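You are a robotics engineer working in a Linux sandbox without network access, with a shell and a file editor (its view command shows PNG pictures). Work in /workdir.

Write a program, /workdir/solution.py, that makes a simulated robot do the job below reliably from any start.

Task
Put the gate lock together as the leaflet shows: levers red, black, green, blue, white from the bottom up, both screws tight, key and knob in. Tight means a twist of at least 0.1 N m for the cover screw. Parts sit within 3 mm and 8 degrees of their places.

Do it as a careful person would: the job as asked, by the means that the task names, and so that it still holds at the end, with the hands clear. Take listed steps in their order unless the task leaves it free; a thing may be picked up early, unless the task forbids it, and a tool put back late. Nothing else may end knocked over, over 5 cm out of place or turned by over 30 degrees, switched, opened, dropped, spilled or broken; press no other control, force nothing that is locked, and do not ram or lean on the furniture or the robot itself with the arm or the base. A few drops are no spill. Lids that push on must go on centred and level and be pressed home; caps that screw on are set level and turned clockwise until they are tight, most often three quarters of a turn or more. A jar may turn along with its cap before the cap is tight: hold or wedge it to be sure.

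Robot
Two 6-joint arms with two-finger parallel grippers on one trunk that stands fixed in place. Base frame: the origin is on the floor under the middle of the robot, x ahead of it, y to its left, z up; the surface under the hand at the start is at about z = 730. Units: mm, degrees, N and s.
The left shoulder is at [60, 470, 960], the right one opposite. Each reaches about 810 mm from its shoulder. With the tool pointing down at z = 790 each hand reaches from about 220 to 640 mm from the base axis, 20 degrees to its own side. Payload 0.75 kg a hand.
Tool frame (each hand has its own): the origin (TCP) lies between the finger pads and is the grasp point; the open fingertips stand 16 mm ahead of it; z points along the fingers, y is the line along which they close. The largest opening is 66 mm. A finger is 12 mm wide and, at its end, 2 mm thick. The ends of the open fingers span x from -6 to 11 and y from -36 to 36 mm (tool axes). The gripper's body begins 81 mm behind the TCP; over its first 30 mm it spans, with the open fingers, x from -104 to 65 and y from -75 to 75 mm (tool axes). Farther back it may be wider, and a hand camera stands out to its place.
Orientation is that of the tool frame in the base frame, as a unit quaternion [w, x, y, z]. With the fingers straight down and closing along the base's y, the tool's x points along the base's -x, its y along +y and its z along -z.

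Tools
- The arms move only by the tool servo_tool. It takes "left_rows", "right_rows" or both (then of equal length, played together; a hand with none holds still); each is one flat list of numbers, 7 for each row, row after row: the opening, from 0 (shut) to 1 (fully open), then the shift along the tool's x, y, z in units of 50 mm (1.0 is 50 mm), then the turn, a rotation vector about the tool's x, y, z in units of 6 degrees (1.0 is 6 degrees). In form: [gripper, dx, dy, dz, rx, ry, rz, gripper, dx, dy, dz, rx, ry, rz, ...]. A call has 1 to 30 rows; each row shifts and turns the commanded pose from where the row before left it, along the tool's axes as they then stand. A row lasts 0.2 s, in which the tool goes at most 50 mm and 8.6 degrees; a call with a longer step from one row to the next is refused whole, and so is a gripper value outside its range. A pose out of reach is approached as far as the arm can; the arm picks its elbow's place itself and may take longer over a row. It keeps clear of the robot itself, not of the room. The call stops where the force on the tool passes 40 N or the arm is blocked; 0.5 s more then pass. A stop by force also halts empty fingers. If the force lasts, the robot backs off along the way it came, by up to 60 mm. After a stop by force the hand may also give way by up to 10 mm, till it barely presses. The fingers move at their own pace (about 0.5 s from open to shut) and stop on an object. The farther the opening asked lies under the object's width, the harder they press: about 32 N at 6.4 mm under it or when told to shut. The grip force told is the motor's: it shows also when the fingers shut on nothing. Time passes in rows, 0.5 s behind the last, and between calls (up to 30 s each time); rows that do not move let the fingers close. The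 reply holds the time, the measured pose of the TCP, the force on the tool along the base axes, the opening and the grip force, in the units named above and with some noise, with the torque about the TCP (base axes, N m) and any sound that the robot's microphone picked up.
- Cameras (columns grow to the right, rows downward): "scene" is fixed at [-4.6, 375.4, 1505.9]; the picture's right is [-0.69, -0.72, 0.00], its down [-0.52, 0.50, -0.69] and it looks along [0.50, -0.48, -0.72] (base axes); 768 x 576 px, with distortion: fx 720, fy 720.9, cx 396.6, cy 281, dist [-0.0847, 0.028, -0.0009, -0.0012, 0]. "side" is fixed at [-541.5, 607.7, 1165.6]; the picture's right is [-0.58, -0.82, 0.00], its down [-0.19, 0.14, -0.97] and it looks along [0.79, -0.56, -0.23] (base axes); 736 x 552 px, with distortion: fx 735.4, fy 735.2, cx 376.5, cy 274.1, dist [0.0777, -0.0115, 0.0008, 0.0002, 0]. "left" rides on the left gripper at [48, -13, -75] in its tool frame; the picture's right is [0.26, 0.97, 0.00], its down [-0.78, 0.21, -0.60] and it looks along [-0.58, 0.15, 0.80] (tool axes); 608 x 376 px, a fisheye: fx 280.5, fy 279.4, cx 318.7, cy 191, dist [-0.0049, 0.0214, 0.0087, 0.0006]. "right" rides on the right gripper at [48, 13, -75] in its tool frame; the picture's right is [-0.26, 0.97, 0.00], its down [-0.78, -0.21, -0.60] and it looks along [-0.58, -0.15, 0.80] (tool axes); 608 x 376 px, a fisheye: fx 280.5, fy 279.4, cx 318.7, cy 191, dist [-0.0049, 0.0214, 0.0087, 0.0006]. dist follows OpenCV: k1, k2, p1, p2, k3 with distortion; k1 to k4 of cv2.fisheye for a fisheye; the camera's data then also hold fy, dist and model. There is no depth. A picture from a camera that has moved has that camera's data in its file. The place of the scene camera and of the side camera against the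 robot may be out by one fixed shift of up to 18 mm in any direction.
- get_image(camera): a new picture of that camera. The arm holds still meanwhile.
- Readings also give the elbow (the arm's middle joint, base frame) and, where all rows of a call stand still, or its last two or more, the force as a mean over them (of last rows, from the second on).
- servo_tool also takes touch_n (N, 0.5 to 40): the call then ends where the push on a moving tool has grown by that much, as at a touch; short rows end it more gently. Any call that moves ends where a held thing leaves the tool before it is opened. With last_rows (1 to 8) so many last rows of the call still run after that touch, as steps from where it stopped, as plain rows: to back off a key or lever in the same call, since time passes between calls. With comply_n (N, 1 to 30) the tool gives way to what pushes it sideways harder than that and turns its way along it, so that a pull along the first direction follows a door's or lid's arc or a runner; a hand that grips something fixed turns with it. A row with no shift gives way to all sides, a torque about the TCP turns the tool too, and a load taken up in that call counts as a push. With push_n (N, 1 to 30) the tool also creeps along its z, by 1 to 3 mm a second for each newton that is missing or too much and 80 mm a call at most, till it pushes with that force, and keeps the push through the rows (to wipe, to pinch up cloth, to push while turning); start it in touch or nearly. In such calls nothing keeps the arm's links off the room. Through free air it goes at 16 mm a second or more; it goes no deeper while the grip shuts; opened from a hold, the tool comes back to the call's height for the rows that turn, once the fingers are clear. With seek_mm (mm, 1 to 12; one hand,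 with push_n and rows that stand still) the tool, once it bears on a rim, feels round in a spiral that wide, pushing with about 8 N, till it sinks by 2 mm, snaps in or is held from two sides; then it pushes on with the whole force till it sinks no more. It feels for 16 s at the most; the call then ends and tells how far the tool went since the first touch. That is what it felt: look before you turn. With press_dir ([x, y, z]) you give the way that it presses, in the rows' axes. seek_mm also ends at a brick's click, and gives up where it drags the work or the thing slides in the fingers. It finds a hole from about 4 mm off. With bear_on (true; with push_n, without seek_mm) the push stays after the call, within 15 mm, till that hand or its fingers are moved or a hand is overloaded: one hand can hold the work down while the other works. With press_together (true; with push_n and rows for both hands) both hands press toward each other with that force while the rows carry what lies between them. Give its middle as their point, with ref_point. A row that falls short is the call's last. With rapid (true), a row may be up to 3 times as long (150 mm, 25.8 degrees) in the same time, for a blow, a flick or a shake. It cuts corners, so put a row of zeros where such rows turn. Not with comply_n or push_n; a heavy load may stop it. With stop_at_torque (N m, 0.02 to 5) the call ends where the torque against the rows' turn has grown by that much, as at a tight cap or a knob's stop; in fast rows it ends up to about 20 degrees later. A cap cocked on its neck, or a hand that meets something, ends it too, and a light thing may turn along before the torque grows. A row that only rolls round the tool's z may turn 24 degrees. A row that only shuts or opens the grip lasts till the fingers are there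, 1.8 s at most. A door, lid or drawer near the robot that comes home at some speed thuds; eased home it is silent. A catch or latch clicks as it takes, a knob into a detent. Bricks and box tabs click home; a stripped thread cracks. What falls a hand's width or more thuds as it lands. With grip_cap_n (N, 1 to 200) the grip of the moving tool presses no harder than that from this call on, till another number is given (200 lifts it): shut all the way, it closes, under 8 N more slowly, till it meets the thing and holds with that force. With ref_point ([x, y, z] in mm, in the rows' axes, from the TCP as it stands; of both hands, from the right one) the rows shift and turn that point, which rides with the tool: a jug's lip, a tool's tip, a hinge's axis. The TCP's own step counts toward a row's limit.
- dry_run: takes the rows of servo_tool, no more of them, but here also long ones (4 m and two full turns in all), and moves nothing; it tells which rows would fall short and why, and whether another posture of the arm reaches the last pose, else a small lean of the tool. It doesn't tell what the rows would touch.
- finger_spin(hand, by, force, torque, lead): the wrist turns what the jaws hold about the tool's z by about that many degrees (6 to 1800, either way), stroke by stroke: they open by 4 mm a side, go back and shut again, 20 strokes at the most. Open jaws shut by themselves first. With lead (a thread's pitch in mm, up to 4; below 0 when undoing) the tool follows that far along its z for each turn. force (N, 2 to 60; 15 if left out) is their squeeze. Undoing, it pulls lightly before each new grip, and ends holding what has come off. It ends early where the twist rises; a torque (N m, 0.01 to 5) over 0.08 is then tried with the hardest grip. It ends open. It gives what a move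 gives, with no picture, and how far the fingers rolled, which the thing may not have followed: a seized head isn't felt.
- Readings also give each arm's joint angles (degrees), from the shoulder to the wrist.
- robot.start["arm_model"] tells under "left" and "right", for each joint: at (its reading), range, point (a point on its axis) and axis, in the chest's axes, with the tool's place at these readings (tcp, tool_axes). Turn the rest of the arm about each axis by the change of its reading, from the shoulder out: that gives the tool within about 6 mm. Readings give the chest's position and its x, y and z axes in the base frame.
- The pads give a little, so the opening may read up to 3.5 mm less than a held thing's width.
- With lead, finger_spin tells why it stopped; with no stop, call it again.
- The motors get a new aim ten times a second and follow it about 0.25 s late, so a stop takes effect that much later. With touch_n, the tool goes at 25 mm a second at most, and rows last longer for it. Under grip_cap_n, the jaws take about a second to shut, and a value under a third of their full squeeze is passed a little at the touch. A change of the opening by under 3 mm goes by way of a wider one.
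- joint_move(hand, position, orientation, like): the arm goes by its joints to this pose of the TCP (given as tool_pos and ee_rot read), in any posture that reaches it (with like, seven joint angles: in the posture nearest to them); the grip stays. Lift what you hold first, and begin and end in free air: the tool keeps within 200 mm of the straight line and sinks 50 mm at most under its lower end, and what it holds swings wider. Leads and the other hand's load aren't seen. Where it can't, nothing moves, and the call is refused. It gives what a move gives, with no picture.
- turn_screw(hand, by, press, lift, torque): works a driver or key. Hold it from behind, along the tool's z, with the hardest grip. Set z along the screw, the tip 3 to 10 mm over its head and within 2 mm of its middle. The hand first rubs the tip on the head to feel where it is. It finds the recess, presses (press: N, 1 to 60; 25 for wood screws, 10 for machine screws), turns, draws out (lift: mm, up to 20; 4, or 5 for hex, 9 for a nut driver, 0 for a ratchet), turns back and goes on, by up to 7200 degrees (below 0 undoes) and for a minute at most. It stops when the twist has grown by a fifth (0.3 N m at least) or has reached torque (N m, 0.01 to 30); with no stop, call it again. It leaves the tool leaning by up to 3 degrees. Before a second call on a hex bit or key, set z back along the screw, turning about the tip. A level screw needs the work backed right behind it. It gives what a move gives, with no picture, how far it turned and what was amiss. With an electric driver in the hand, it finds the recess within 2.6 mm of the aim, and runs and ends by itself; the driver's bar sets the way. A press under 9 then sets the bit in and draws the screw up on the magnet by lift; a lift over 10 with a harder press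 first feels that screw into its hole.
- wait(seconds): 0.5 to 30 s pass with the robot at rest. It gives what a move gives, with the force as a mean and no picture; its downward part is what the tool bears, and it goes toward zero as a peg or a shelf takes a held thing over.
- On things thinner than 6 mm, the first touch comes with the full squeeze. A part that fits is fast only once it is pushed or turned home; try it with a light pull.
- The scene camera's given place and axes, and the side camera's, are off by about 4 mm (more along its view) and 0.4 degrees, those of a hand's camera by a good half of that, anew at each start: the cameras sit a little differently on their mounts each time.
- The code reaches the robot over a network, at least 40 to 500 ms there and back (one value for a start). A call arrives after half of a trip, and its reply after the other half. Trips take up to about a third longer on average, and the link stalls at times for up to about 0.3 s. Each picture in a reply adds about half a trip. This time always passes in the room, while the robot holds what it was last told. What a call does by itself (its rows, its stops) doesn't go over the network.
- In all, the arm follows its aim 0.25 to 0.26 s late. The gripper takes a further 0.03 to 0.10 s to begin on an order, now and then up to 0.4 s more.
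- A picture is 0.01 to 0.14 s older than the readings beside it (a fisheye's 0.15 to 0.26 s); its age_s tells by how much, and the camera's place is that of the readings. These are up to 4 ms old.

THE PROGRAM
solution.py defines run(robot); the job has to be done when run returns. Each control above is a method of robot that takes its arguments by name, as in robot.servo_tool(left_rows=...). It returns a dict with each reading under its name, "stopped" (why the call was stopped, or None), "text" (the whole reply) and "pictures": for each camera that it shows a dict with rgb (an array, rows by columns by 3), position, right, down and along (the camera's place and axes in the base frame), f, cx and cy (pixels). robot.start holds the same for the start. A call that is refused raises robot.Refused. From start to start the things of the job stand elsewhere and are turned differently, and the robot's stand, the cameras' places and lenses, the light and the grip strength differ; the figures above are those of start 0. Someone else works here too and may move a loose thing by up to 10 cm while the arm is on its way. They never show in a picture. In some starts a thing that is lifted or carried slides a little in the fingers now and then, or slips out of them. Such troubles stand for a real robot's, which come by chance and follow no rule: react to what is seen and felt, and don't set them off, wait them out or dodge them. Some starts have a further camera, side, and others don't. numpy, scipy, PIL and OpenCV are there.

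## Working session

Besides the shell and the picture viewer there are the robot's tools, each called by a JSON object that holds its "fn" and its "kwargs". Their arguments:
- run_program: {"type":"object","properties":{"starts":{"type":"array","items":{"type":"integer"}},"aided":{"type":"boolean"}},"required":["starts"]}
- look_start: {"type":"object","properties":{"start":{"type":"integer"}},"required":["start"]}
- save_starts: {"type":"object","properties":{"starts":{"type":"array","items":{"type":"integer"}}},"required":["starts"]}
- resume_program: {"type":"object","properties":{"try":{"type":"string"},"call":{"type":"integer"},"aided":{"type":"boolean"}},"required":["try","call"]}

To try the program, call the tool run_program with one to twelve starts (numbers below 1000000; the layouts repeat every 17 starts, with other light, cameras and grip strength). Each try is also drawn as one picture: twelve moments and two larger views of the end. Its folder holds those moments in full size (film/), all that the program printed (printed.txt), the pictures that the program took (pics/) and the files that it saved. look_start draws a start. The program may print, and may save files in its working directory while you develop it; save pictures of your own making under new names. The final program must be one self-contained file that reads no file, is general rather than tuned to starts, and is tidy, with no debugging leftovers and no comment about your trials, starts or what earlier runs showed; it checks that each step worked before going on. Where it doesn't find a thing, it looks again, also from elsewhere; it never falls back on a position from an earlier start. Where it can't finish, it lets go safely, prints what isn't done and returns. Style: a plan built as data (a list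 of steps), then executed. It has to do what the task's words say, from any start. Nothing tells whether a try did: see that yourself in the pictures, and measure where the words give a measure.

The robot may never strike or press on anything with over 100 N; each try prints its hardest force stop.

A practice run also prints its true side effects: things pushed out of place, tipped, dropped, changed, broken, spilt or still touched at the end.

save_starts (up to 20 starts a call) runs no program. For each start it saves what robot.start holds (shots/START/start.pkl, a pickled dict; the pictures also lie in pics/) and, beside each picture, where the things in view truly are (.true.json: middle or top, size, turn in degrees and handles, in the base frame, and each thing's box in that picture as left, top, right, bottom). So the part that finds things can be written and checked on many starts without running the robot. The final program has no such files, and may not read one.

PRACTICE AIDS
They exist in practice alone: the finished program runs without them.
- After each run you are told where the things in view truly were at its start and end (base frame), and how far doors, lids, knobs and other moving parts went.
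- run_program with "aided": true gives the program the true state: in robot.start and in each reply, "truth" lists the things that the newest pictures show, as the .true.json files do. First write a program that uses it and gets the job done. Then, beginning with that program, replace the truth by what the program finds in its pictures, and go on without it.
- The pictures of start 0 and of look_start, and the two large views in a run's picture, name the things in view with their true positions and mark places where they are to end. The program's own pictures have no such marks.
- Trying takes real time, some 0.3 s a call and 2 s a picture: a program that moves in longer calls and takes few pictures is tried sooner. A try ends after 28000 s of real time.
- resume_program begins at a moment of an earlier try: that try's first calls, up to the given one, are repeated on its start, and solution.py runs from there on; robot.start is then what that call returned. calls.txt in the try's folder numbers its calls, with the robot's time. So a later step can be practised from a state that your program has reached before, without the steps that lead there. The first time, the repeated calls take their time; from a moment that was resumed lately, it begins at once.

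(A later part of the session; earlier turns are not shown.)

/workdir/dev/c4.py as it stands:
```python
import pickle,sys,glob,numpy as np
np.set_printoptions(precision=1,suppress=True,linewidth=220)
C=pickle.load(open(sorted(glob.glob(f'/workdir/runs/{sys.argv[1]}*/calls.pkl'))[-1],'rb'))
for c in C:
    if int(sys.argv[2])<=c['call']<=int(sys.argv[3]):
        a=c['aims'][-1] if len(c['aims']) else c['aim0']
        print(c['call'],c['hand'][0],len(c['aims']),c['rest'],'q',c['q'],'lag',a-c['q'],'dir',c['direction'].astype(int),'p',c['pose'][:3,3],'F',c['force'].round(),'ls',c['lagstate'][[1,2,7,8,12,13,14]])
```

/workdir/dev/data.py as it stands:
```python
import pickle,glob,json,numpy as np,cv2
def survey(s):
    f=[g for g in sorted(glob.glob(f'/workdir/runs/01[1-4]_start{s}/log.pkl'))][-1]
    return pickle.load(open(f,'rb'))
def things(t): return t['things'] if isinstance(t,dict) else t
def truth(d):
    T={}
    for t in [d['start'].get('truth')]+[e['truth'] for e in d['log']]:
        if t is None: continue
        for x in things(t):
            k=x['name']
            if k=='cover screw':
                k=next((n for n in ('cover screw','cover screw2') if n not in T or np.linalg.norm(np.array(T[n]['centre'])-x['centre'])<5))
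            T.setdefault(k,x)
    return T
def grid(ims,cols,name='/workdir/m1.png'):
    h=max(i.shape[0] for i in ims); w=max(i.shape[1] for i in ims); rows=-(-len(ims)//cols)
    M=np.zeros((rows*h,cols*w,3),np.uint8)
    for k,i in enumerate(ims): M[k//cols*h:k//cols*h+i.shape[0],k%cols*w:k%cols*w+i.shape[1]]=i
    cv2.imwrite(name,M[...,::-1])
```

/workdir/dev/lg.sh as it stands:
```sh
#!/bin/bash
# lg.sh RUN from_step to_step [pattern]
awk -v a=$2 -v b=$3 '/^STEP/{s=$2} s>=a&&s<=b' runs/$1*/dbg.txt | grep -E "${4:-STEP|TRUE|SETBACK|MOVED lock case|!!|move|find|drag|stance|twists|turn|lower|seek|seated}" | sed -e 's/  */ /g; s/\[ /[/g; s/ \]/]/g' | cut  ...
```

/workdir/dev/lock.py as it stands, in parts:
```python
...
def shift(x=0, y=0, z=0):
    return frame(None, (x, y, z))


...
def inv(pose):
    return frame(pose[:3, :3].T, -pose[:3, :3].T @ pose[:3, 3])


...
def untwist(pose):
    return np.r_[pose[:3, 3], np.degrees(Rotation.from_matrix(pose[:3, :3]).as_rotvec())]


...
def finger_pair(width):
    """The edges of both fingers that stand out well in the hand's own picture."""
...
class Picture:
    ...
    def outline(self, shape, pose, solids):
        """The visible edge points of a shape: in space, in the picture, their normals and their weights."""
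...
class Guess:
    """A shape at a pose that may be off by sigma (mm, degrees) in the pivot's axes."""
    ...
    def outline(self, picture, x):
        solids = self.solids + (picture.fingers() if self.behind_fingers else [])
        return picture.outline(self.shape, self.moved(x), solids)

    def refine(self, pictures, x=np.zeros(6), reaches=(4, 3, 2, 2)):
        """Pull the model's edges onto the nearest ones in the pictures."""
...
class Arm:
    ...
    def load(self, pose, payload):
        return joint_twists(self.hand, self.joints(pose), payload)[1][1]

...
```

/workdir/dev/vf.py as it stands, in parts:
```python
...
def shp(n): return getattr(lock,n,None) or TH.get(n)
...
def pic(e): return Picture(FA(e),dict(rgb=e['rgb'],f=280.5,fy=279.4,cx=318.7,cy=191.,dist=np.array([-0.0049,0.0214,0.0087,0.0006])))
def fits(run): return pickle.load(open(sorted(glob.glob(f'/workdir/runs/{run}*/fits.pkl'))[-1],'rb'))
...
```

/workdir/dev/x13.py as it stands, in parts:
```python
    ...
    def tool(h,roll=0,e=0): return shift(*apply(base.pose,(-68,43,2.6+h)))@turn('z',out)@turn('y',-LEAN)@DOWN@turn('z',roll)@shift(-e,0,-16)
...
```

```bash
cd /workdir/dev; python3 c4.py 043_start18 260 290 | sed -e 's/  */ /g; s/\[ /[/g; s/ \]/]/g' | cut -c1-175; python3 c4.py 043_start18 363 390 | sed -e 's/  */ /g; s/\[ /[/g; s/ \]/]/g' | cut -c1-175
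```

```text
260 r 8 1 q [48.2 33.2 91.8 18.7 53.6 -87.2] lag [-0.3 -2.8 0. 0.4 -0. -0.] dir [1 -1 1 1 -1 1] p [331.5 -83.1 813.6] F [5. 3. -8.] ls [1. 1.1 -1.2 -0.7 0. 0. 0.]
262 r 4 1 q [43.9 50.3 59.3 11.1 65.9 -82.5] lag [0.7 -0.9 -1. -0.1 -0.1 0.7] dir [-1 1 -1 -1 1 1] p [441.7 -46.8 808.5] F [-3. -4. -4.] ls [1. 1.1 -1.3 -0.7 0. 0. 0.]
263 r 1 0 q [44.7 52.3 57. 11.5 67.3 -84.7] lag [-0. -0.8 -1.3 0.1 0.4 -0.3] dir [1 1 -1 1 1 -1] p [436.6 -39. 801.6] F [-5. -4. -4.] ls [1. 1.1 -1.3 -0.7 0. 0. 0.]
265 r 1 0 q [44.4 54.1 54.6 12.1 68.7 -85.] lag [-0.2 -1.3 -0.3 0.1 -0.1 -0.1] dir [-1 1 -1 1 1 -1] p [438.7 -37.9 795.4] F [-5. -4. -4.] ls [1. 1.1 -1.3 -0.7 0. 0. 0.]
266 r 1 0 q [44. 55. 53.8 12.7 69.3 -85.1] lag [-0.1 -1.1 -0.6 0.1 -0.1 -0.3] dir [-1 1 -1 1 1 -1] p [439.3 -39. 791.3] F [-4. -4. -5.] ls [1. 1.1 -1.3 -0.7 0. 0. 0.]
267 r 1 0 q [44.5 53. 56. 11.3 67.8 -84.9] lag [0.2 -3.5 0.3 0. -0.4 0.4] dir [1 -1 1 -1 -1 1] p [439. -40.2 799.3] F [5. 4. -7.] ls [1. 1.1 -1.3 -0.7 0. 0. 0.]
268 r 1 0 q [44.5 53.7 55.3 11.8 68.5 -84.9] lag [-0.3 -1. -1. 0.4 0.1 -0.1] dir [-1 1 -1 1 1 0] p [437.1 -39.1 795.4] F [-3. -4. -5.] ls [1. 1.1 -1.3 -0.7 0. 0. 0.]
269 r 1 0 q [44. 54.8 54.4 12.8 68.8 -85.3] lag [-0.1 -0.9 -1.2 0. 0.4 -0.1] dir [-1 1 -1 1 1 -1] p [438.8 -39.5 790.5] F [-5. -3. -4.] ls [1. 1.1 -1.3 -0.7 0. 0. 0.]
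270 r 1 0 q [43.7 55.8 52.8 13.5 69.9 -85.8] lag [-0. -0.7 -0.8 -0. -0. 0.] dir [-1 1 -1 1 1 -1] p [440.5 -39. 788.8] F [-6. -6. 1.] ls [1. 1.1 -1.3 -0.7 0. 0. 0.]
271 r 1 0 q [43.7 55.8 52.8 13.5 69.9 -85.8] lag [0.2 -0.7 0.3 -0.2 -0.5 0.3] dir [1 1 1 -1 -1 1] p [440.5 -39. 788.7] F [1. -1. 6.] ls [1. 1.1 -1.3 -0.7 0. 0. 0.]
272 r 1 0 q [43.7 55.8 52.8 13.5 69.9 -85.8] lag [0.2 -0.6 0.3 -0.2 -0.6 0.2] dir [1 1 1 -1 -1 1] p [440.5 -39. 788.7] F [-3. -4. 5.] ls [1. 1.1 -1.3 -0.7 0. 0. 0.]
273 r 2 1 q [43.7 55.4 51.6 13.3 72.1 -85.3] lag [-0. -4.3 -0.3 0. -0.1 0.1] dir [0 -1 -1 -1 1 1] p [440.3 -39.2 798.6] F [5. 6. -8.] ls [1. 1.1 -1.3 -0.7 0. 0. 0.]
274 r 1 1 q [43.7 55.3 52.1 13.3 71.9 -85.3] lag [0. -4.3 0.2 0.1 -0.3 -0.1] dir [0 -1 1 0 -1 0] p [439.5 -40.5 796.9] F [7. 6. -8.] ls [1. 1.1 -1.3 -0.7 0. 0. 0.]
275 r 1 0 q [44.2 54. 56. 11.6 68. -84.8] lag [0.5 -4.8 0.3 -0.3 -0.6 0.3] dir [1 -1 1 -1 -1 1] p [437.8 -43.8 789.4] F [11. 9. -6.] ls [1.1 1. -1.4 -0.7 0. 0. 0.]
277 r 1 0 q [45.4 53.9 53. 9.4 70.5 -83.] lag [-0. -0.4 -0.5 -0.1 -0.4 0.] dir [1 1 -1 -1 1 1] p [438.1 -35.9 804.4] F [-4. -4. -5.] ls [1.1 1. -1.4 -0.7 0. 0. 0.]
278 r 1 0 q [45.2 54.8 52.9 9.6 70.2 -83.2] lag [-0.4 -0.2 -1.4 0.6 0.3 -0.4] dir [-1 1 -1 1 0 -1] p [438.7 -37.4 796.1] F [-2. -2. -4.] ls [1.2 1. -1.5 -0.6 0. 0. 0.]
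279 r 1 0 q [45.3 54.5 55. 8.9 68.6 -82.4] lag [0.3 -5. -0.4 -0.3 0.4 -0.2] dir [1 -1 1 -1 -1 1] p [436.3 -41.5 787.9] F [10. 10. -8.] ls [1.2 1. -1.5 -0.6 0. 0. 0.]
280 r 1 0 q [45.3 54.5 53.4 9.4 70.1 -83.1] lag [-0.2 -1.1 -0.7 0.1 -0. -0.1] dir [-1 1 -1 1 1 -1] p [437.4 -38.4 796.1] F [-4. -2. -4.] ls [1.3 1. -1.6 -0.5 0. 0. 0.]
281 r 1 0 q [45. 55.2 52.5 10. 70.5 -83.8] lag [-0.2 -0.7 -0.9 0.2 0.3 0.2] dir [-1 1 -1 1 1 -1] p [439.3 -37.7 794.1] F [-4. -4. -4.] ls [1.3 1. -1.7 -0.5 0. 0. 0.]
282 r 1 0 q [44.7 56.3 51.3 10.8 71.3 -83.8] lag [-0.2 -0.7 -0.9 0. 0.2 -0.] dir [-1 1 -1 1 1 0] p [439. -37.4 789.3] F [-4. -4. -2.] ls [1.3 1. -1.7 -0.5 0. 0. 0.]
283 r 1 0 q [44.7 56.6 50.8 10.8 71.5 -83.9] lag [-0.2 -1. -0.4 -0.2 -0.2 0.1] dir [-1 1 -1 -1 0 0] p [439.8 -36.9 789.2] F [-5. -5. -4.] ls [1.3 1. -1.7 -0.5 0. 0. 0.]
284 r 1 0 q [44.7 56.6 50.8 10.8 71.5 -83.8] lag [-0.2 -0.9 0.5 -0.2 -0.5 -0.1] dir [-1 1 1 -1 -1 0] p [439.9 -36.9 789.2] F [-2. -0. 1.] ls [1.3 1. -1.7 -0.5 0. 0. 0.]
285 r 2 1 q [44.7 56.5 50. 10.6 73.5 -83.3] lag [-0. -5.5 -0.6 0. 0.1 -0.1] dir [0 -1 -1 -1 1 1] p [438. -38.9 793.5] F [8. 8. -9.] ls [1.3 1. -1.7 -0.5 0. 0. 0.]
286 r 1 1 q [44.7 56.4 50.4 10.6 73.3 -83.5] lag [-0. -5.5 -0. 0.2 -0.2 -0.1] dir [0 -1 1 1 -1 -1] p [437.1 -39.8 792.4] F [11. 11. -10.] ls [1.3 1. -1.7 -0.5 0. 0. 0.]
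287 r 1 0 q [45.3 55.5 53.5 9. 70. -82.4] lag [0.3 -6.6 1.4 -0.4 -1.1 -0.3] dir [1 -1 1 -1 -1 1] p [436.2 -41.7 785.4] F [14. 15. -3.] ls [1.4 0.9 -1.7 -0.4 0. 0. 0.]
289 r 1 0 q [45.1 54.9 54.8 9.4 68.8 -82.3] lag [-0.1 -5.9 1.8 0.4 -1.8 0.7] dir [-1 -1 1 1 -1 1] p [436.7 -41.8 785.9] F [14. 13. -5.] ls [1.4 0.9 -1.7 -0.4 0. 0. 0.]
290 r 1 0 q [44.9 54.8 54.9 9.9 68.6 -82.] lag [-0.2 -4.7 0.6 0.5 -1. 0.] dir [-1 -1 1 1 -1 1] p [436.7 -41.9 785.8] F [13. 12. -8.] ls [1.4 0.9 -1.7 -0.4 0. 0. 0.]
363 l 12 0 q [-7.3 -10. 126.8 1.9 62.4 -7.9] lag [-0.2 -1. 0.1 0.3 -0.3 -0.7] dir [1 -1 1 -1 -1 -1] p [330.2 440.2 931.] F [2. -1. -0.] ls [1. 1. -1.1 -0.7 0. 0. 0.]
364 r 17 1 q [45.8 34.1 90.1 23.7 57.4 -94.2] lag [0. -0.6 -1. 0.1 -0.4 0.1] dir [1 1 -1 1 -1 -1] p [334.9 -85.1 818.1] F [-2. -4. -4.] ls [1.4 1. -1.6 -0.4 0. 0. 0.]
366 r 4 1 q [43.7 53.5 52. 11.3 73.6 -88.] lag [0.5 -1. -0.9 -0. 0.2 0.3] dir [-1 1 -1 -1 1 1] p [443.1 -45.4 814.6] F [-5. -5. -4.] ls [1.4 1. -1.6 -0.4 0. 0. 0.]
367 r 1 0 q [44.1 55.7 50. 12.3 74.5 -88.2] lag [0.1 -1.3 -0.3 0.2 -0.3 -0.3] dir [1 1 -1 1 1 -1] p [438.2 -39.8 803.1] F [-5. -4. -4.] ls [1.4 1. -1.6 -0.4 0. 0. 0.]
369 r 1 0 q [43.8 57.2 48.1 12.8 75.7 -88.7] lag [-0.2 -1.4 -0. 0.3 -0.3 -0.2] dir [-1 1 -1 1 1 -1] p [439.9 -39.7 798.3] F [-5. -5. -5.] ls [1.4 1. -1.6 -0.4 0. 0. 0.]
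370 r 1 0 q [43.6 58.3 47. 13.4 76.6 -89.] lag [-0.3 -1.3 -0.2 0.3 -0.4 -0.1] dir [-1 1 -1 1 1 -1] p [439.1 -39.9 793.1] F [-5. -4. -4.] ls [1.4 1. -1.6 -0.4 0. 0. 0.]
371 r 1 0 q [43.3 59.3 46.1 14.4 76.8 -89.1] lag [-0.2 -1. -0.7 -0.1 0.2 -0.2] dir [-1 1 -1 1 1 -1] p [439.4 -39.3 787.9] F [-5. -4. -3.] ls [1.4 1. -1.6 -0.4 0. 0. 0.]
372 r 1 0 q [43.3 59.7 46.1 14.3 76.4 -89.1] lag [-0. -1. 0.3 -0.2 -0.2 -0.3] dir [0 1 1 -1 -1 -1] p [439.9 -39.2 784.4] F [-0. 1. -2.] ls [1.4 1. -1.6 -0.4 0. 0. 0.]
373 r 1 0 q [43.3 59.7 46.2 14.3 76.3 -89.1] lag [-0.2 -0.8 0.3 -0.2 -0.4 -0.4] dir [-1 1 1 -1 -1 -1] p [439.9 -39.2 783.6] F [-5. -5. 3.] ls [1.4 1. -1.6 -0.4 0. 0. 0.]
374 r 1 0 q [43.3 59.8 46.1 14.3 76.3 -89.2] lag [-0.2 -0.7 0.4 -0.2 -0.6 -0.3] dir [-1 1 1 -1 -1 -1] p [440. -39.2 783.5] F [-7. -4. 4.] ls [1.4 1. -1.6 -0.4 0. 0. 0.]
375 r 3 1 q [43.3 59.7 44.4 14.2 78.7 -88.7] lag [-0. -6.2 0.1 -0.1 0.6 0.3] dir [0 -1 -1 -1 1 1] p [439.8 -39. 792.9] F [12. 11. -11.] ls [1.4 1. -1.6 -0.4 0. 0. 0.]
376 r 1 1 q [43.3 59.7 44.4 14.2 79.5 -88.3] lag [-0. -6.2 1.1 0. -0.3 -0.1] dir [0 -1 1 0 1 1] p [437.6 -40.9 793.4] F [10. 9. -9.] ls [1.4 1. -1.6 -0.4 0. 0. 0.]
377 r 1 0 q [43.8 57.6 49. 12.5 75.4 -88.4] lag [0.3 -6.3 1.3 -0.3 -1.2 -0.2] dir [1 -1 1 -1 -1 -1] p [436.7 -43.2 789.1] F [15. 13. -2.] ls [1.4 1. -1.6 -0.4 0. 0. 0.]
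379 r 1 0 q [44.2 56.7 50.6 11.6 73.5 -88.5] lag [0.3 -5.3 0.6 -0. -0.9 -0.3] dir [1 -1 1 -1 -1 -1] p [437.1 -42.4 789.5] F [14. 12. -3.] ls [1.4 1. -1.7 -0.4 0. 0. 0.]
380 r 1 0 q [44.2 56.6 50.2 12. 74. -88.9] lag [-0.3 -0.7 -1.2 0.5 -0. -0.2] dir [-1 1 -1 1 1 -1] p [436.7 -40.5 793.] F [1. 1. -7.] ls [1.4 1. -1.6 -0.4 0. 0. 0.]
381 r 1 0 q [44.4 56.3 51.4 11. 72.7 -88.4] lag [0.4 -6. 0.9 -0.1 -0.7 0.2] dir [1 -1 1 -1 -1 1] p [437.7 -42.8 789.5] F [18. 16. -3.] ls [1.4 1. -1.7 -0.4 0. 0. 0.]
382 r 1 0 q [44.4 56.4 50.2 11.4 73.7 -88.6] lag [-0. -5.1 -0. 0.4 -0.5 -0.2] dir [0 -1 -1 1 1 -1] p [437.9 -40.4 794.2] F [-4. -4. -5.] ls [1.5 1. -1.7 -0.4 0. 0. 0.]
383 r 1 0 q [43.9 58.9 48. 12.5 74.2 -88.9] lag [0. -3. 1. -0. -0.8 -0.2] dir [-1 1 -1 1 -1 -1] p [440.1 -39.3 781.5] F [-5. -5. 17.] ls [1.5 1.1 -1.7 -0.4 0. 0. 0.]
384 r 1 0 q [43.9 58.9 47.8 12.8 75.1 -89.3] lag [-0.2 -5.2 0.9 0.3 -0.3 -0.1] dir [-1 -1 1 1 1 -1] p [438.3 -40.4 782.2] F [4. 5. -8.] ls [1.4 1.1 -1.7 -0.4 0. 0. 0.]
385 r 1 0 q [43.9 58.7 48.4 12.8 74.5 -89.4] lag [-0. -4.3 0.4 0.3 -0.9 0.] dir [0 -1 1 1 -1 0] p [438.3 -40.5 781.9] F [3. 2. 4.] ls [1.4 1.1 -1.7 -0.4 0. 0. 0.]
386 r 1 0 q [43.7 59. 47.9 13.3 74.6 -89.5] lag [0.2 -1.1 0.9 -0.1 -1.3 0.1] dir [0 1 1 1 -1 0] p [439.4 -40. 781.7] F [-7. -6. 23.] ls [1.4 1.1 -1.7 -0.4 0. 0. 0.]
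387 r 0 1 q [43.7 59. 47.7 13.2 74.8 -89.6] lag [0.2 -1.1 1.2 -0. -1.5 0.2] dir [0 1 1 1 -1 0] p [439.6 -39.8 782.1] F [2. 1. -0.] ls [1.4 1.1 -1.7 -0.4 0. 0. 0.]
388 r 3 1 q [43.5 53.2 53.8 13.6 73.2 -90.6] lag [0.2 -0.8 -8.4 -0.7 6.6 2.2] dir [0 -1 -1 -1 1 1] p [434.7 -45.5 809.5] F [3. 3. -1.] ls [1.4 1.1 -1.7 -0.4 0. 0. 0.]
389 r 1 1 q [43.6 55.7 51.9 13.2 74.8 -89.8] lag [0.3 -0.9 -6.5 -0.3 4.9 1.4] dir [1 1 -1 -1 1 1] p [432.4 -48.1 794.] F [-3. -4. 8.] ls [1.4 1. -1.8 -0.4 0. 0. 0.]
```

```bash
cd /workdir/dev; ./lg.sh 043_start17 2 2 "." 2>/dev/null | head -60 || true; cd ..; dev/lg.sh 043_start17 2 2 "." | head -60; grep -o "brass ward ring middle[^;]*" runs/043_start17/*.txt | head; python3 - <<'E'
import json,glob
for f in sorted(glob.glob('/workdir/shots/0/pics/*.true.json'))[:1] or sorted(glob.glob('/workdir/shots/0/*.true.json'))[:1]:
    d=json.load(open(f)); 
    for t in (d['things'] if isinstance(d,dict) else d):
        print({k:v for k,v in t.items() if k!='box'})
E
```

```text
STEP 2 put the ring in call 83 t 132.8
 move right lean 35 w 18 cost 4.6 True [557.41 5.75 730.] [433.43 -107.78 739.01]
 #41 c85 RING 0.68/152 [-8.64 1.49 -1.54 -0.22 -0.03 0.11]
 #42 c85 RING 0.67/152 [-8.79 1.49 -1.39 -0.24 0.02 -0.05]
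 approach 5 [1.32 -0.62 -0.26] [0.12 0.13 0.24]
 lower [0.19 0.75 -0.2] [-3.6 -3.4 0.4]
 reach [0.19 0.75 -0.2]
 grip right 0 -> 0.1 25.6
 grip right 23.4 -> 23.0 0.1
 SETBACK 92 the fingers missed the ring
 move right lean 28 w 18 cost 4.1 True [550.39 0.91 728.75] [433.43 -107.78 739.01]
 #43 c95 RING 0.74/162 [3.65 2.81 -0.98 0.21 0.04 0.38]
 #44 c95 RING 0.75/167 [3.68 2.8 -0.99 0.19 0.03 2.64]
 approach 5 [0.06 0.04 -0.2] [0.08 -0.15 0.03]
 lower [-0.53 0.55 0.85] [-3.9 -2.8 0.5]
 reach [-0.53 0.55 0.85]
 grip right 0 -> 0.0 26.1
 grip right 23.4 -> 22.8 0.1
 SETBACK 102 the fingers missed the ring
 move right lean 35 w 18 cost 4.4 True [551.08 5.68 728.06] [433.43 -107.78 739.01]
 #45 c105 RING 0.69/158 [2.66 2.13 -0.82 0.05 -0.07 0.78]
 #46 c105 RING 0.69/158 [2.64 2.13 -0.79 0.04 -0.07 2.19]
 approach 5 [-0.22 -0.64 -1.] [-0.21 0.24 0.01]
 lower [-0.72 -0.49 -1.14] [-4.3 -3.5 1.]
 reach [-0.72 -0.49 -1.14]
 grip right 0 -> 0.0 26.0
 grip right 23.4 -> 23.2 0.0
 SETBACK 112 the fingers missed the ring
 move right lean 35 w 18 cost 4.5 True [551.58 9.3 727.55] [433.43 -107.78 739.01]
 #47 c115 RING 0.70/150 [9.57 -1.01 -0.15 0.2 -0.11 0.51]
 #48 c115 RING 0.70/150 [9.84 -1.03 -0.36 0.17 -0.07 1.75]
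 approach 5 [0.79 0.54 -1.15] [0.01 0.01 -0.13]
 lower [0.26 0.77 -0.9] [-4.1 -4. 1.]
 reach [0.26 0.77 -0.9]
 grip right 0 -> 0.0 26.3
 grip right 23.4 -> 23.1 0.0
 SETBACK 122 the fingers missed the ring
 move right lean 35 w 18 cost 5.1 True [559.05 15.72 727.71] [433.43 -107.78 739.01]
 #49 c125 RING 0.71/157 [8.15 2.25 -0.22 0.11 0.06 1.28]
 #50 c125 RING 0.72/159 [8.35 2.24 -0.38 0.11 0.04 2.84]
 approach 5 [-0.3 0.58 0.04] [0.01 0.05 -0.19]
 lower [-0.39 -0.25 -0.05] [-4.7 -4.3 1.4]
 reach [-0.39 -0.25 -0.05]
 grip right 0 -> 0.0 26.0
 grip right 23.4 -> 23.1 0.1
 SETBACK 133 the fingers missed the ring
 TRUE 2 ring [-129. 134. -4. 122.]
{'name': 'lock case', 'centre': [466.0, -105.0, 748.0], 'size': [170.0, 120.0, 37.0], 'yaw': -89.0, 'tilt': 0, 'foot_top_z': [730.0, 767.0]}
{'name': 'dead bolt', 'centre': [419.0, -334.0, 742.0], 'size': [156.0, 26.0, 25.0], 'yaw': -77.0, 'tilt': 0, 'foot_top_z': [730.0, 755.0]}
{'name': 'brass ward ring', 'centre': [555.0, -1.0, 734.0], 'size': [19.0, 19.0, 9.0], 'yaw': 26.0, 'tilt': 0, 'foot_top_z': [730.0, 739.0]}
{'name': 'red-marked lock lever', 'centre': [595.0, 205.0, 746.0], 'size': [77.0, 36.0, 4.0], 'yaw': -88.0, 'tilt': 0, 'foot_top_z': [744.0, 748.0]}
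{'name': 'black-marked lock lever', 'centre': [442.0, 199.0, 746.0], 'size': [77.0, 32.0, 4.0], 'yaw': -88.0, 'tilt': 0, 'foot_top_z': [744.0, 748.0]}
{'name': 'green-marked lock lever', 'centre': [648.0, 207.0, 746.0], 'size': [77.0, 34.0, 4.0], 'yaw': -88.0, 'tilt': 0, 'foot_top_z': [744.0, 748.0]}
{'name': 'blue-marked lock lever', 'centre': [493.0, 201.0, 746.0], 'size': [77.0, 33.0, 4.0], 'yaw': -88.0, 'tilt': 0, 'foot_top_z': [744.0, 748.0]}
{'name': 'white-marked lock lever', 'centre': [543.0, 203.0, 746.0], 'size': [77.0, 38.0, 4.0], 'yaw': -88.0, 'tilt': 0, 'foot_top_z': [744.0, 748.0]}
{'name': 'bevelled latch', 'centre': [328.0, -416.0, 742.0], 'size': [144.0, 32.0, 24.0], 'yaw': -91.0, 'tilt': 0, 'foot_top_z': [730.0, 754.0]}
{'name': 'brass follower', 'centre': [375.0, 137.0, 743.0], 'size': [27.0, 22.0, 25.0], 'yaw': -24.0, 'tilt': 0, 'foot_top_z': [730.0, 755.0]}
{'name': 'lock cover plate', 'centre': [550.0, -357.0, 751.0], 'size': [170.0, 120.0, 15.0], 'yaw': -88.0, 'tilt': 0, 'foot_top_z': [744.0, 759.0]}
{'name': 'gate key', 'centre': [608.0, -89.0, 779.0], 'size': [10.0, 36.0, 86.0], 'yaw': -80.0, 'tilt': 0, 'foot_top_z': [736.0, 822.0]}
{'name': 'brass door knob', 'centre': [343.0, -248.0, 767.0], 'size': [46.0, 46.0, 75.0], 'yaw': 119.0, 'tilt': 0, 'foot_top_z': [730.0, 805.0]}
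{'name': 'cover screw', 'centre': [360.0, 29.0, 742.0], 'size': [11.0, 11.0, 24.0], 'yaw': 164.0, 'tilt': 0, 'foot_top_z': [730.0, 754.0]}
{'name': 'cover screw', 'centre': [381.0, -28.0, 742.0], 'size': [11.0, 11.0, 24.0], 'yaw': -37.0, 'tilt': 0, 'foot_top_z': [730.0, 754.0]}
{'name': 'cross screwdriver', 'centre': [295.0, 9.0, 745.0], 'size': [204.0, 34.0, 31.0], 'yaw': -98.0, 'tilt': 0, 'foot_top_z': [730.0, 761.0], 'handles': [[302.0, 65.0, 745.0]]}
```

```bash
cd /workdir/dev; cat > z2.py <<'E'
from vf import *
L=fits('043_start17')
for i in (41,43,45,47,49):
    e=L[i]; p=pic(e); sh=shp(e['name']); sol=[(shp(n),T) for n,T in e['solids'] if shp(n)]
    print(i,'sigma',np.array(e['sigma']).round(1),'fit',e['fit'][:3,3].round(1),'eye',p.eye.round())
    for sg in ((8,8,8,1,1,1),(8,8,8,3,3,1)):
        f=Guess(sh,e['fit'],e['fit']@shift(*sh.middle),sg,sol).refine([p],reaches=(3,2,2,2,2)); print('    loose',untwist(f.pose).round(1),round(f.score,2))
for i,e in enumerate(L[:41]):
    if i%2==0: print(i,e['call'],e['hand'],e['name'],np.array(e['sigma']).round(1),untwist(inv(e['pivot'])@e['fit']@inv(e['guess'])@e['pivot']).round(1),e['fit'][:3,3].round(1))
E
python3 z2.py; python3 vf.py 043_start17 41g,43g,45g 1
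```

```text
41 sigma [3.6 3.7 0.8 0.5 0.5 3. ] fit [550.3   0.7 728.5] eye [489. -57. 824.]
    loose [552.1   2.8 725.5   0.3  -0.6  45.1] 0.74
    loose [552.3   3.1 725.2   0.9  -1.1  45.1] 0.75
43 sigma [3.6 3.7 0.7 0.5 0.5 3. ] fit [551.    5.5 727.8] eye [485. -56. 829.]
    loose [551.8   6.5 726.4   0.7  -0.   45.4] 0.77
    loose [551.6   6.3 726.7   1.    0.   45.4] 0.76
45 sigma [3.6 3.7 0.7 0.5 0.5 3. ] fit [551.4   9.1 727.2] eye [482. -52. 825.]
    loose [552.8  10.3 725.6   0.6  -0.8  46.2] 0.74
    loose [553.1  10.6 725.3   1.1  -1.8  46.2] 0.76
47 sigma [3.6 3.7 0.7 0.5 0.5 3. ] fit [558.9  15.5 727.4] eye [482. -49. 825.]
    loose [559.9  16.4 726.3   1.   -0.8  46.7] 0.73
    loose [560.4  16.9 725.8   1.7  -1.8  46.7] 0.75
49 sigma [3.6 3.7 0.7 0.5 0.5 3. ] fit [563.   23.2 727.5] eye [491. -44. 820.]
    loose [563.5  23.7 726.9   0.7  -0.1  48.1] 0.72
    loose [563.6  23.9 726.8   1.   -0.3  48. ] 0.72
0 22 right BOLT [3.6 3.7 0.8 0.6 0.5 3. ] [ 3.8  4.6  0.  -0.4  0.1 -6.4] [ 429.3 -332.   730. ]
2 29 right BOLT [3.2 3.3 0.7 0.4 0.4 2.5] [ 2.8 -0.1 -0.9  0.1  0.2  2.4] [ 397.9 -408.8  729.1]
4 29 right BOLT [3.2 3.4 0.7 0.4 0.4 2.5] [-0.2 -0.5 -0.3 -0.1 -0.1 -0.5] [ 397.3 -408.8  729.7]
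6 31 right BOLT [7.  7.1 0.8 0.6 0.5 5.8] [ 1.6 -0.3 -3.3 -0.1  0.8 -0.1] [ 397.5 -410.4  726.7]
8 38 right BOLT [ 4.1  0.5  4.1  2.2 10.2  2.2] [ 1.3  1.6 -2.8  1.4  0.5 -0.9] [ 398.7 -411.4  774. ]
10 40 right BOLT [ 4.1  0.5  4.1  2.2 10.2  2.2] [ 1.3  1.8 -2.9 -0.1  0.6 -0.5] [ 466.6 -128.2  796.5]
12 40 right CASE [6.7 6.6 0.6 0.4 0.4 5.4] [ 3.8 -1.1  0.3 -0.1 -0.2 -0. ] [ 468.  -102.6  730.3]
14 42 right BOLT [ 4.1  0.5  4.1  2.2 10.2  2.2] [ 1.   1.8 -1.4  0.1  0.1 -0.4] [ 466.7 -134.1  777.6]
16 42 right CASE [6.7 6.6 0.5 0.4 0.4 5.4] [-0.  -0.2 -0.4 -0.1 -0.   0. ] [ 468.  -102.6  729.7]
18 56 right BOLT [ 4.1  0.5  4.1  2.2 10.2  2.2] [ 1.9  1.8 -2.8  0.2 -0.5 -0.9] [ 466.5 -132.8  736.1]
20 56 right CASE [6.7 6.6 0.5 0.4 0.4 5.4] [ 0.4 -0.1  0.1 -0.2  0.1  0. ] [ 468.  -102.9  729.9]
22 61 right BOLT [ 4.1  0.5  4.1  2.2 10.2  2.2] [ 1.6  1.8 -2.4  0.4  0.9 -0.9] [ 466.9 -133.1  734. ]
24 61 right CASE [6.7 6.6 0.5 0.4 0.4 5.4] [ 0.4 -0.7 -0.3  0.2  0.  -0.3] [ 467.6 -103.2  729.7]
26 66 right BOLT [ 4.1  0.5  4.1  2.2 10.2  2.2] [ 1.9  1.8 -3.   0.1 -0.6 -1. ] [ 466.8 -133.2  735.1]
28 66 right CASE [6.7 6.6 0.5 0.4 0.4 5.4] [ 0.2 -0.1 -0.  -0.1 -0.  -0.2] [ 467.5 -103.3  729.7]
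30 71 right BOLT [ 4.1  0.5  4.1  2.2 10.2  2.2] [ 1.6  1.8 -2.4  0.3  0.8 -1. ] [ 466.5 -133.9  733.7]
32 71 right CASE [6.7 6.6 0.5 0.4 0.4 5.4] [ 0.7 -0.4  0.4  0.   0.  -0.1] [ 467.1 -103.9  730.2]
34 76 right BOLT [ 4.1  0.5  4.1  2.2 10.2  2.2] [ 0.9  1.9 -1.6 -0.2 -1.1 -0.8] [ 465.8 -133.   734.1]
36 76 right CASE [6.7 6.6 0.5 0.4 0.4 5.4] [ 0.6 -0.4 -0.1 -0.   0.  -0.3] [ 466.7 -104.4  730.1]
38 83 right CASE [6.7 6.6 0.5 0.4 0.4 5.4] [ 0.5  2.6 -0.1  0.1 -0.1  0.9] [ 469.4 -104.9  730. ]
40 83 right BOLT [3.1 3.1 4.  5.  5.  6.2] [-0.1 -0.3 -4.7  0.1 -2.1  0.3] [ 467.8 -135.4  729.3]
```

View /workdir/m1.png

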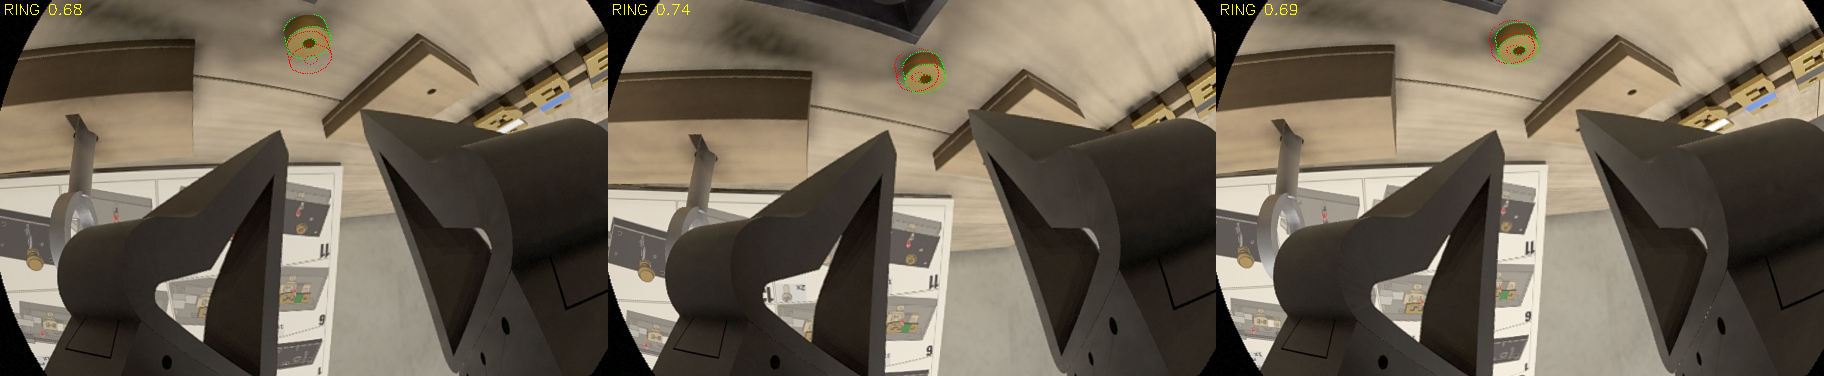

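```bash
cd /workdir/dev; cat > z3.py <<'E'
from vf import *
import sys
ims=[]
for run,ids in (('043_start17',(8,41)),('043_start18',(8,152))):
  L=fits(run)
  for i in ids:
    e=L[i]; p=pic(e); fp=finger_pair(e['width'])
    g=Guess(fp,p.tool,p.tool@shift(z=-10),(2,2,3,.2,.2,.2),behind_fingers=False); f=g.refine([p],reaches=(8,5,3,2,2)); 
    print(run,i,e['hand'],e['width'],untwist(inv(p.tool)@f.pose).round(2),round(f.score,2),untwist(inv(e['tool'])@e['pose']).round(1))
    s=1.5; im=cv2.resize((255*(p.rgb/255.)**0.6).astype(np.uint8),None,fx=s,fy=s,interpolation=cv2.INTER_CUBIC)
    for u in p.outline(fp,p.tool,[])[1]:
        x,y=np.round((u+.5)*s-.5).astype(int); im[y:y+2,x:x+2]=(0,255,0)
    ims.append(im)
grid(ims,2)
for run in ('043_start17','043_start18','043_start21','043_start31'):
    st=pickle.load(open(f'/workdir/runs/{run}/start.pkl','rb'))
    print(run,{h:[st['pictures'][h][k] for k in('f','fy','cx','cy','dist')] for h in ('left','right')})
E
python3 z3.py
```

```text
043_start17 8 right 25.8 [ 0.29  0.92  0.38 -0.21 -0.08 -0.19] 0.32 [ 47.2  10.3 -78.  -26.6 -33.3 100.1]
043_start17 41 right 28.0 [ 0.45  0.83 -0.16  0.17  0.07 -0.17] 0.29 [ 47.2  10.3 -78.  -26.6 -33.3 100.1]
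043_start18 8 right 25.9 [-0.34 -0.07  0.3   0.21 -0.26  0.29] 0.54 [ 46.7  11.  -76.1 -25.7 -33.4 100.9]
043_start18 152 right 41.7 [-0.3  -0.07  0.52  0.17 -0.27  0.06] 0.7 [ 46.7  11.  -76.1 -25.7 -33.4 100.9]
043_start17 {'left': [280.5, 279.4, 318.7, 191.0, array([-0.  ,  0.02,  0.01,  0.  ])], 'right': [280.5, 279.4, 318.7, 191.0, array([-0.  ,  0.02,  0.01,  0.  ])]}
043_start18 {'left': [280.5, 279.4, 318.7, 191.0, array([-0.  ,  0.02,  0.01,  0.  ])], 'right': [280.5, 279.4, 318.7, 191.0, array([-0.  ,  0.02,  0.01,  0.  ])]}
043_start21 {'left': [280.5, 279.4, 318.7, 191.0, array([-0.  ,  0.02,  0.01,  0.  ])], 'right': [280.5, 279.4, 318.7, 191.0, array([-0.  ,  0.02,  0.01,  0.  ])]}
043_start31 {'left': [280.5, 279.4, 318.7, 191.0, array([-0.  ,  0.02,  0.01,  0.  ])], 'right': [280.5, 279.4, 318.7, 191.0, array([-0.  ,  0.02,  0.01,  0.  ])]}
```

View /workdir/m1.png

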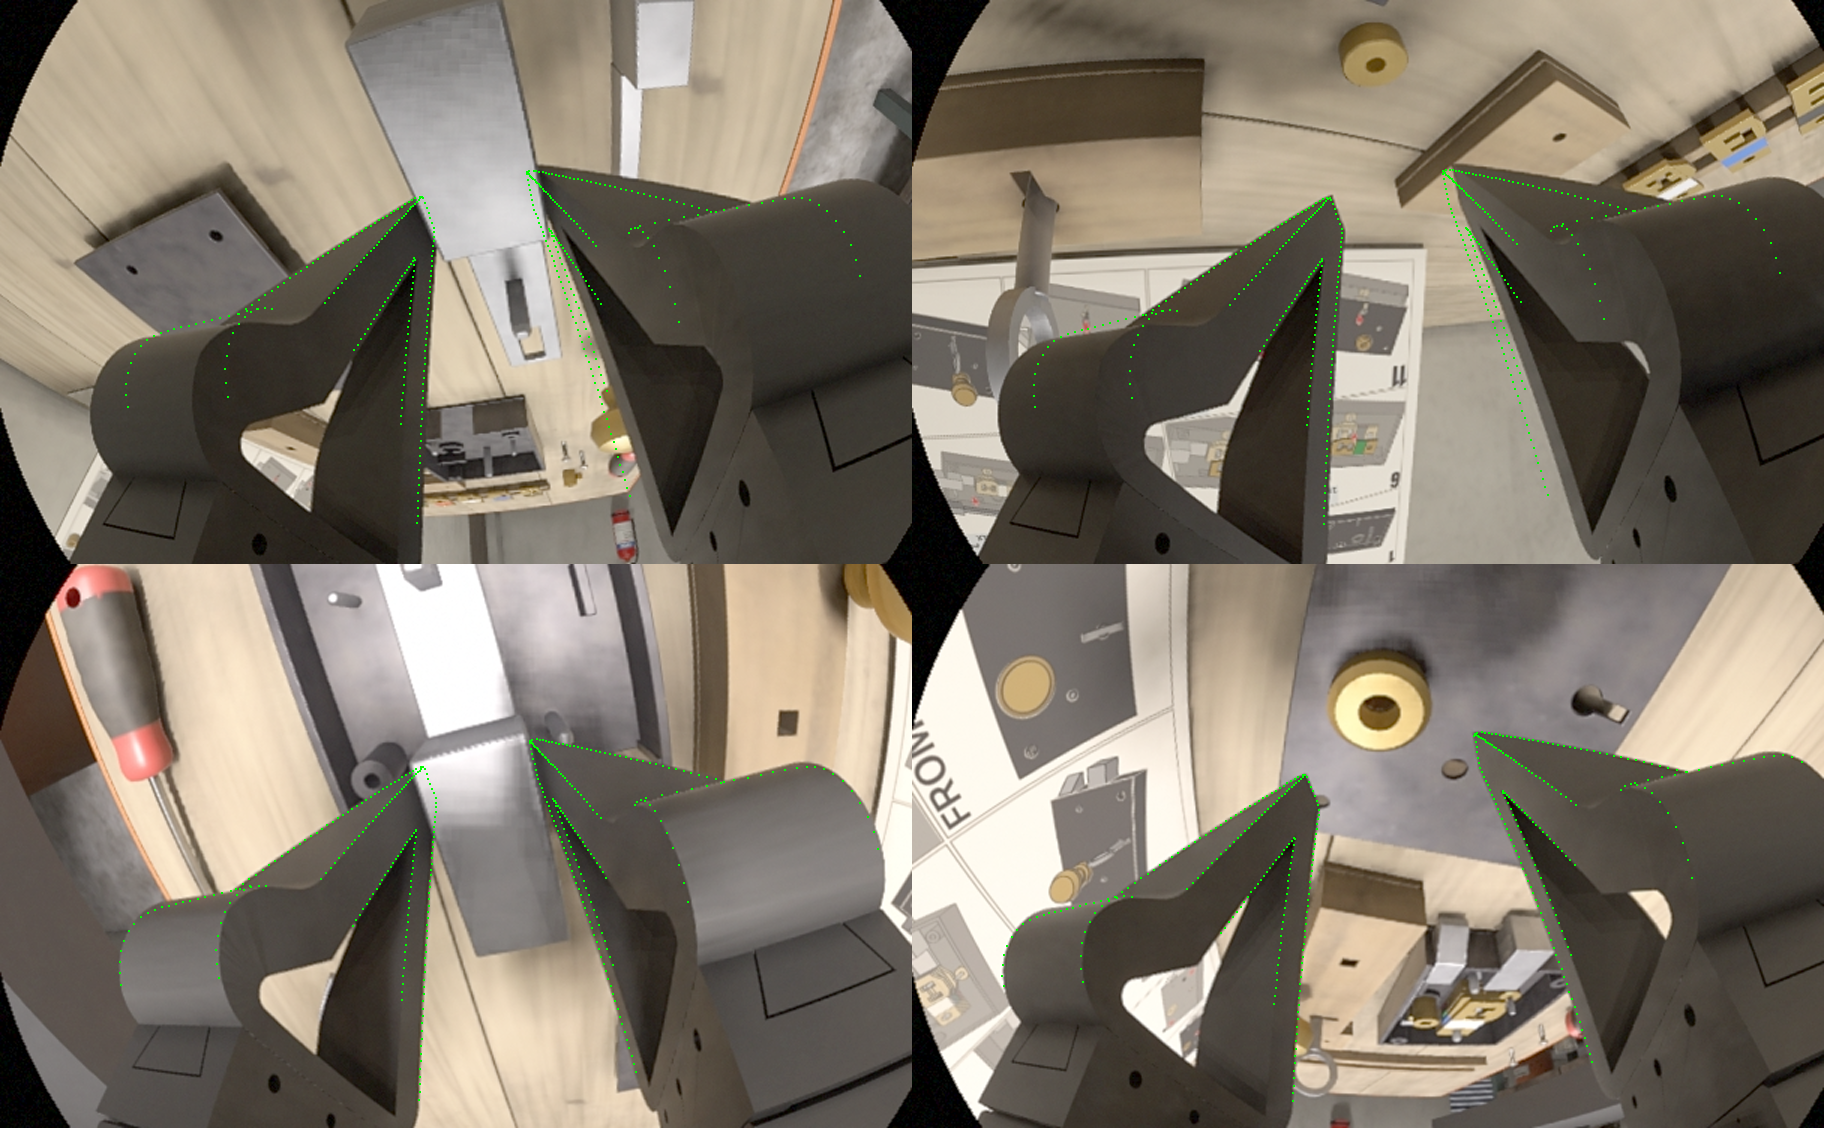

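```bash
cd /workdir/dev; ls ../runs/043_start17/pics | head -30; ls ../shots | tr '\n' ' '; cat util.py; cat g4.py | head -40; du -sh ../runs; df -h /workdir | tail -1
```

```text
000_left.json
000_left.png
000_right.json
000_right.png
000_scene.json
000_scene.png
000_side.json
000_side.png
004_left.json
004_left.png
006_left.json
006_left.png
008_left.json
008_left.png
011_left.json
011_left.png
015_right.json
015_right.png
017_right.json
017_right.png
020_right.json
020_right.png
022_right.json
022_right.png
025_right.json
025_right.png
028_right.json
028_right.png
032_right.json
032_right.png
0 1 10 11 12 13 14 15 16 2 3 4 5 6 7 8 9 from lock import *
from data import *
import time
np.set_printoptions(precision=2,suppress=True,linewidth=200)
LV={'red':(5.9,-2),'black':(1.4,-7),'green':(4.4,-4),'blue':(2.8,-8),'white':(7.3,-3)}
LVS={c:lever(c,*p) for c,p in LV.items()}
def truth_poses(T):
    out={}
    M={'lock case':('case',CASE,(0,0)),'dead bolt':('bolt',BOLT,(0,0)),'bevelled latch':('latch',LATCH,(0,-6)),'brass ward ring':('ring',RING,(0,0)),
       'brass follower':('follower',FOLLOWER,(-2.7,0)),'lock cover plate':('cover',COVER,(0,0)),'gate key':('key',KEY,(0,0)),'brass door knob':('knob',KNOB,(0,0)),
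       'cover screw':('screw1',SCREW,(0,0)),'cover screw2':('screw2',SCREW,(0,0))}
    for c in LV: M[c+'-marked lock lever']=(c,LVS[c],(27.5,-LV[c][0]/2))
    for k,(n,sh,o) in M.items():
        if k in T:
            t=T[k]; z=t['foot_top_z'][0] if n!='cover' else t['centre'][2]-7
            out[n]=(sh,shift(*t['centre'][:2],z)@turn('z',t['yaw'])@shift(-o[0],-o[1]))
    return out
class Rb: pass
def load(s):
    d=survey(s); rb=Rb(); rb.start=d['start']; A={h:Arm(rb,h) for h in SHOULDERS}
    P=[]
    for e in [dict(hand=h,data=rb.start['pictures'][h],width=rb.start[h+'_width']) for h in A]+d['log']:
        a=A[e['hand']]; a.q=inverse(a.hand,a.camera_pose(e['data'])@inv(a.given_mount)); a.width=e['width']; P.append(Picture(a,e['data']))
    return A,P,truth(d)
def draw(pic,items,scale=1,crop=None,fingers=True):
    im=cv2.resize(pic.rgb,None,fx=scale,fy=scale,interpolation=cv2.INTER_CUBIC)
    for k,it in enumerate(items):
        sh,T=it[:2]; col=it[2] if len(it)>2 else (0,255,0)
        for u in pic.outline(sh,T,pic.fingers() if fingers else [])[1]:
            x,y=np.round((u+.5)*scale-.5).astype(int); im[y:y+1+(scale>2),x:x+1+(scale>2)]=col
    if crop is not None:
        c,r=crop; x,y=(np.array(c)*scale).astype(int); r=int(r*scale)
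        im=cv2.copyMakeBorder(im,r,r,r,r,cv2.BORDER_CONSTANT); x=int(np.clip(x,0,im.shape[1]-2*r)); y=int(np.clip(y,0,im.shape[0]-2*r)); im=im[y:y+2*r,x:x+2*r]
    return im
def loadcal(s):
    A,P,T=load(s); C,L=pickle.load(open('/workdir/dev/cal.pkl','rb'))[s]; TP=truth_poses(T)
    for h,a in A.items(): a.errors,a.mount=C[h]
    for p in P: p.update()
    a=np.array([TP[n][1][:2,3] for n in L]); b=np.array([L[n][:2,3] for n in L])
    ca,cb=a.mean(0),b.mean(0); H=(a-ca).T@(b-cb); th=np.degrees(np.arctan2(H[0,1]-H[1,0],H[0,0]+H[1,1]))
    G=shift(*cb)@turn('z',th)@shift(*-ca)
    TP={n:(sh,L[n] if n in L else G@T0) for n,(sh,T0) in TP.items()}
    return A,P,T,TP,G
from util import *
import sys,lock
NM={'screw1':'first screw','screw2':'second screw',**{c:c+' lever' for c in LV}}
ORDER=['case',*[c+' lever' for c in LV],'cover','bolt','latch','knob','key block','key','follower','ring','first screw','second screw']
for s in map(int,sys.argv[1].split(',')):
    A,P,T=load(s); TP={NM.get(n,n):p for n,(sh,p) in truth_poses(T).items()}; TP['key block']=TP['key']@shift(50,0,-6)
    t=time.time(); seed=int(sys.argv[2])
    if seed:
        P=P[2:] if seed%2 else P
        for a in A.values(): a.errors=np.random.default_rng([seed,s,len(a.hand)]).normal(size=21)*ERROR_SIGMA*.7
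    for a in A.values(): seat_camera(a,[p for p in P if p.arm is a])
    for p in P: p.update()
    for a in A.values(): a.table_colour=table_colour([p for p in P if p.arm is a])
    sc=Scene(list(A.values())); out=[]
    sc.find_all(P)
    L=[n for n in ORDER[:6]+['bolt','latch'] if sc.things[n].local is not None]
    a=np.array([TP[n][:2,3] for n in L]); b=np.array([sc.things[n].pose[:2,3] for n in L]); ok=np.linalg.norm(a-b,axis=1)<25; a,b=a[ok],b[ok]
    ca,cb=a.mean(0),b.mean(0); H=(a-ca).T@(b-cb); G=shift(*cb)@turn('z',np.degrees(np.arctan2(H[0,1]-H[1,0],H[0,0]+H[1,1])))@shift(*-ca)
    for n in ORDER:
        th=sc.things[n]; tg=[G@TP[k] for k in TP if k==n or 'screw' in n and 'screw' in k]
        def d(p):
            return min(np.linalg.norm(apply(p,th.shape.corners)-apply(q@turn('z',g),th.shape.corners),axis=1).mean() for q in tg for g in (th.turns if n!='knob' else ANY_TURN))
        pass
        e=99 if th.local is None else d(th.pose)
        out.append(f"{n[:3]}!{e:.0f}" if e>(8 if n in("cover","knob") else 3.5) else "")
    print(s,' '.join(out),round(time.time()-t),flush=True)
    if seed: continue
    for p in P: p.materials=p.responses=None
    for a in A.values(): a.robot=a.first_picture=None
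    pickle.dump((sc,P,G),open(f'sc{s}.pkl','wb'))
1.7G	../runs
/dev/vda        252G  3.9G   78G   5% /
```

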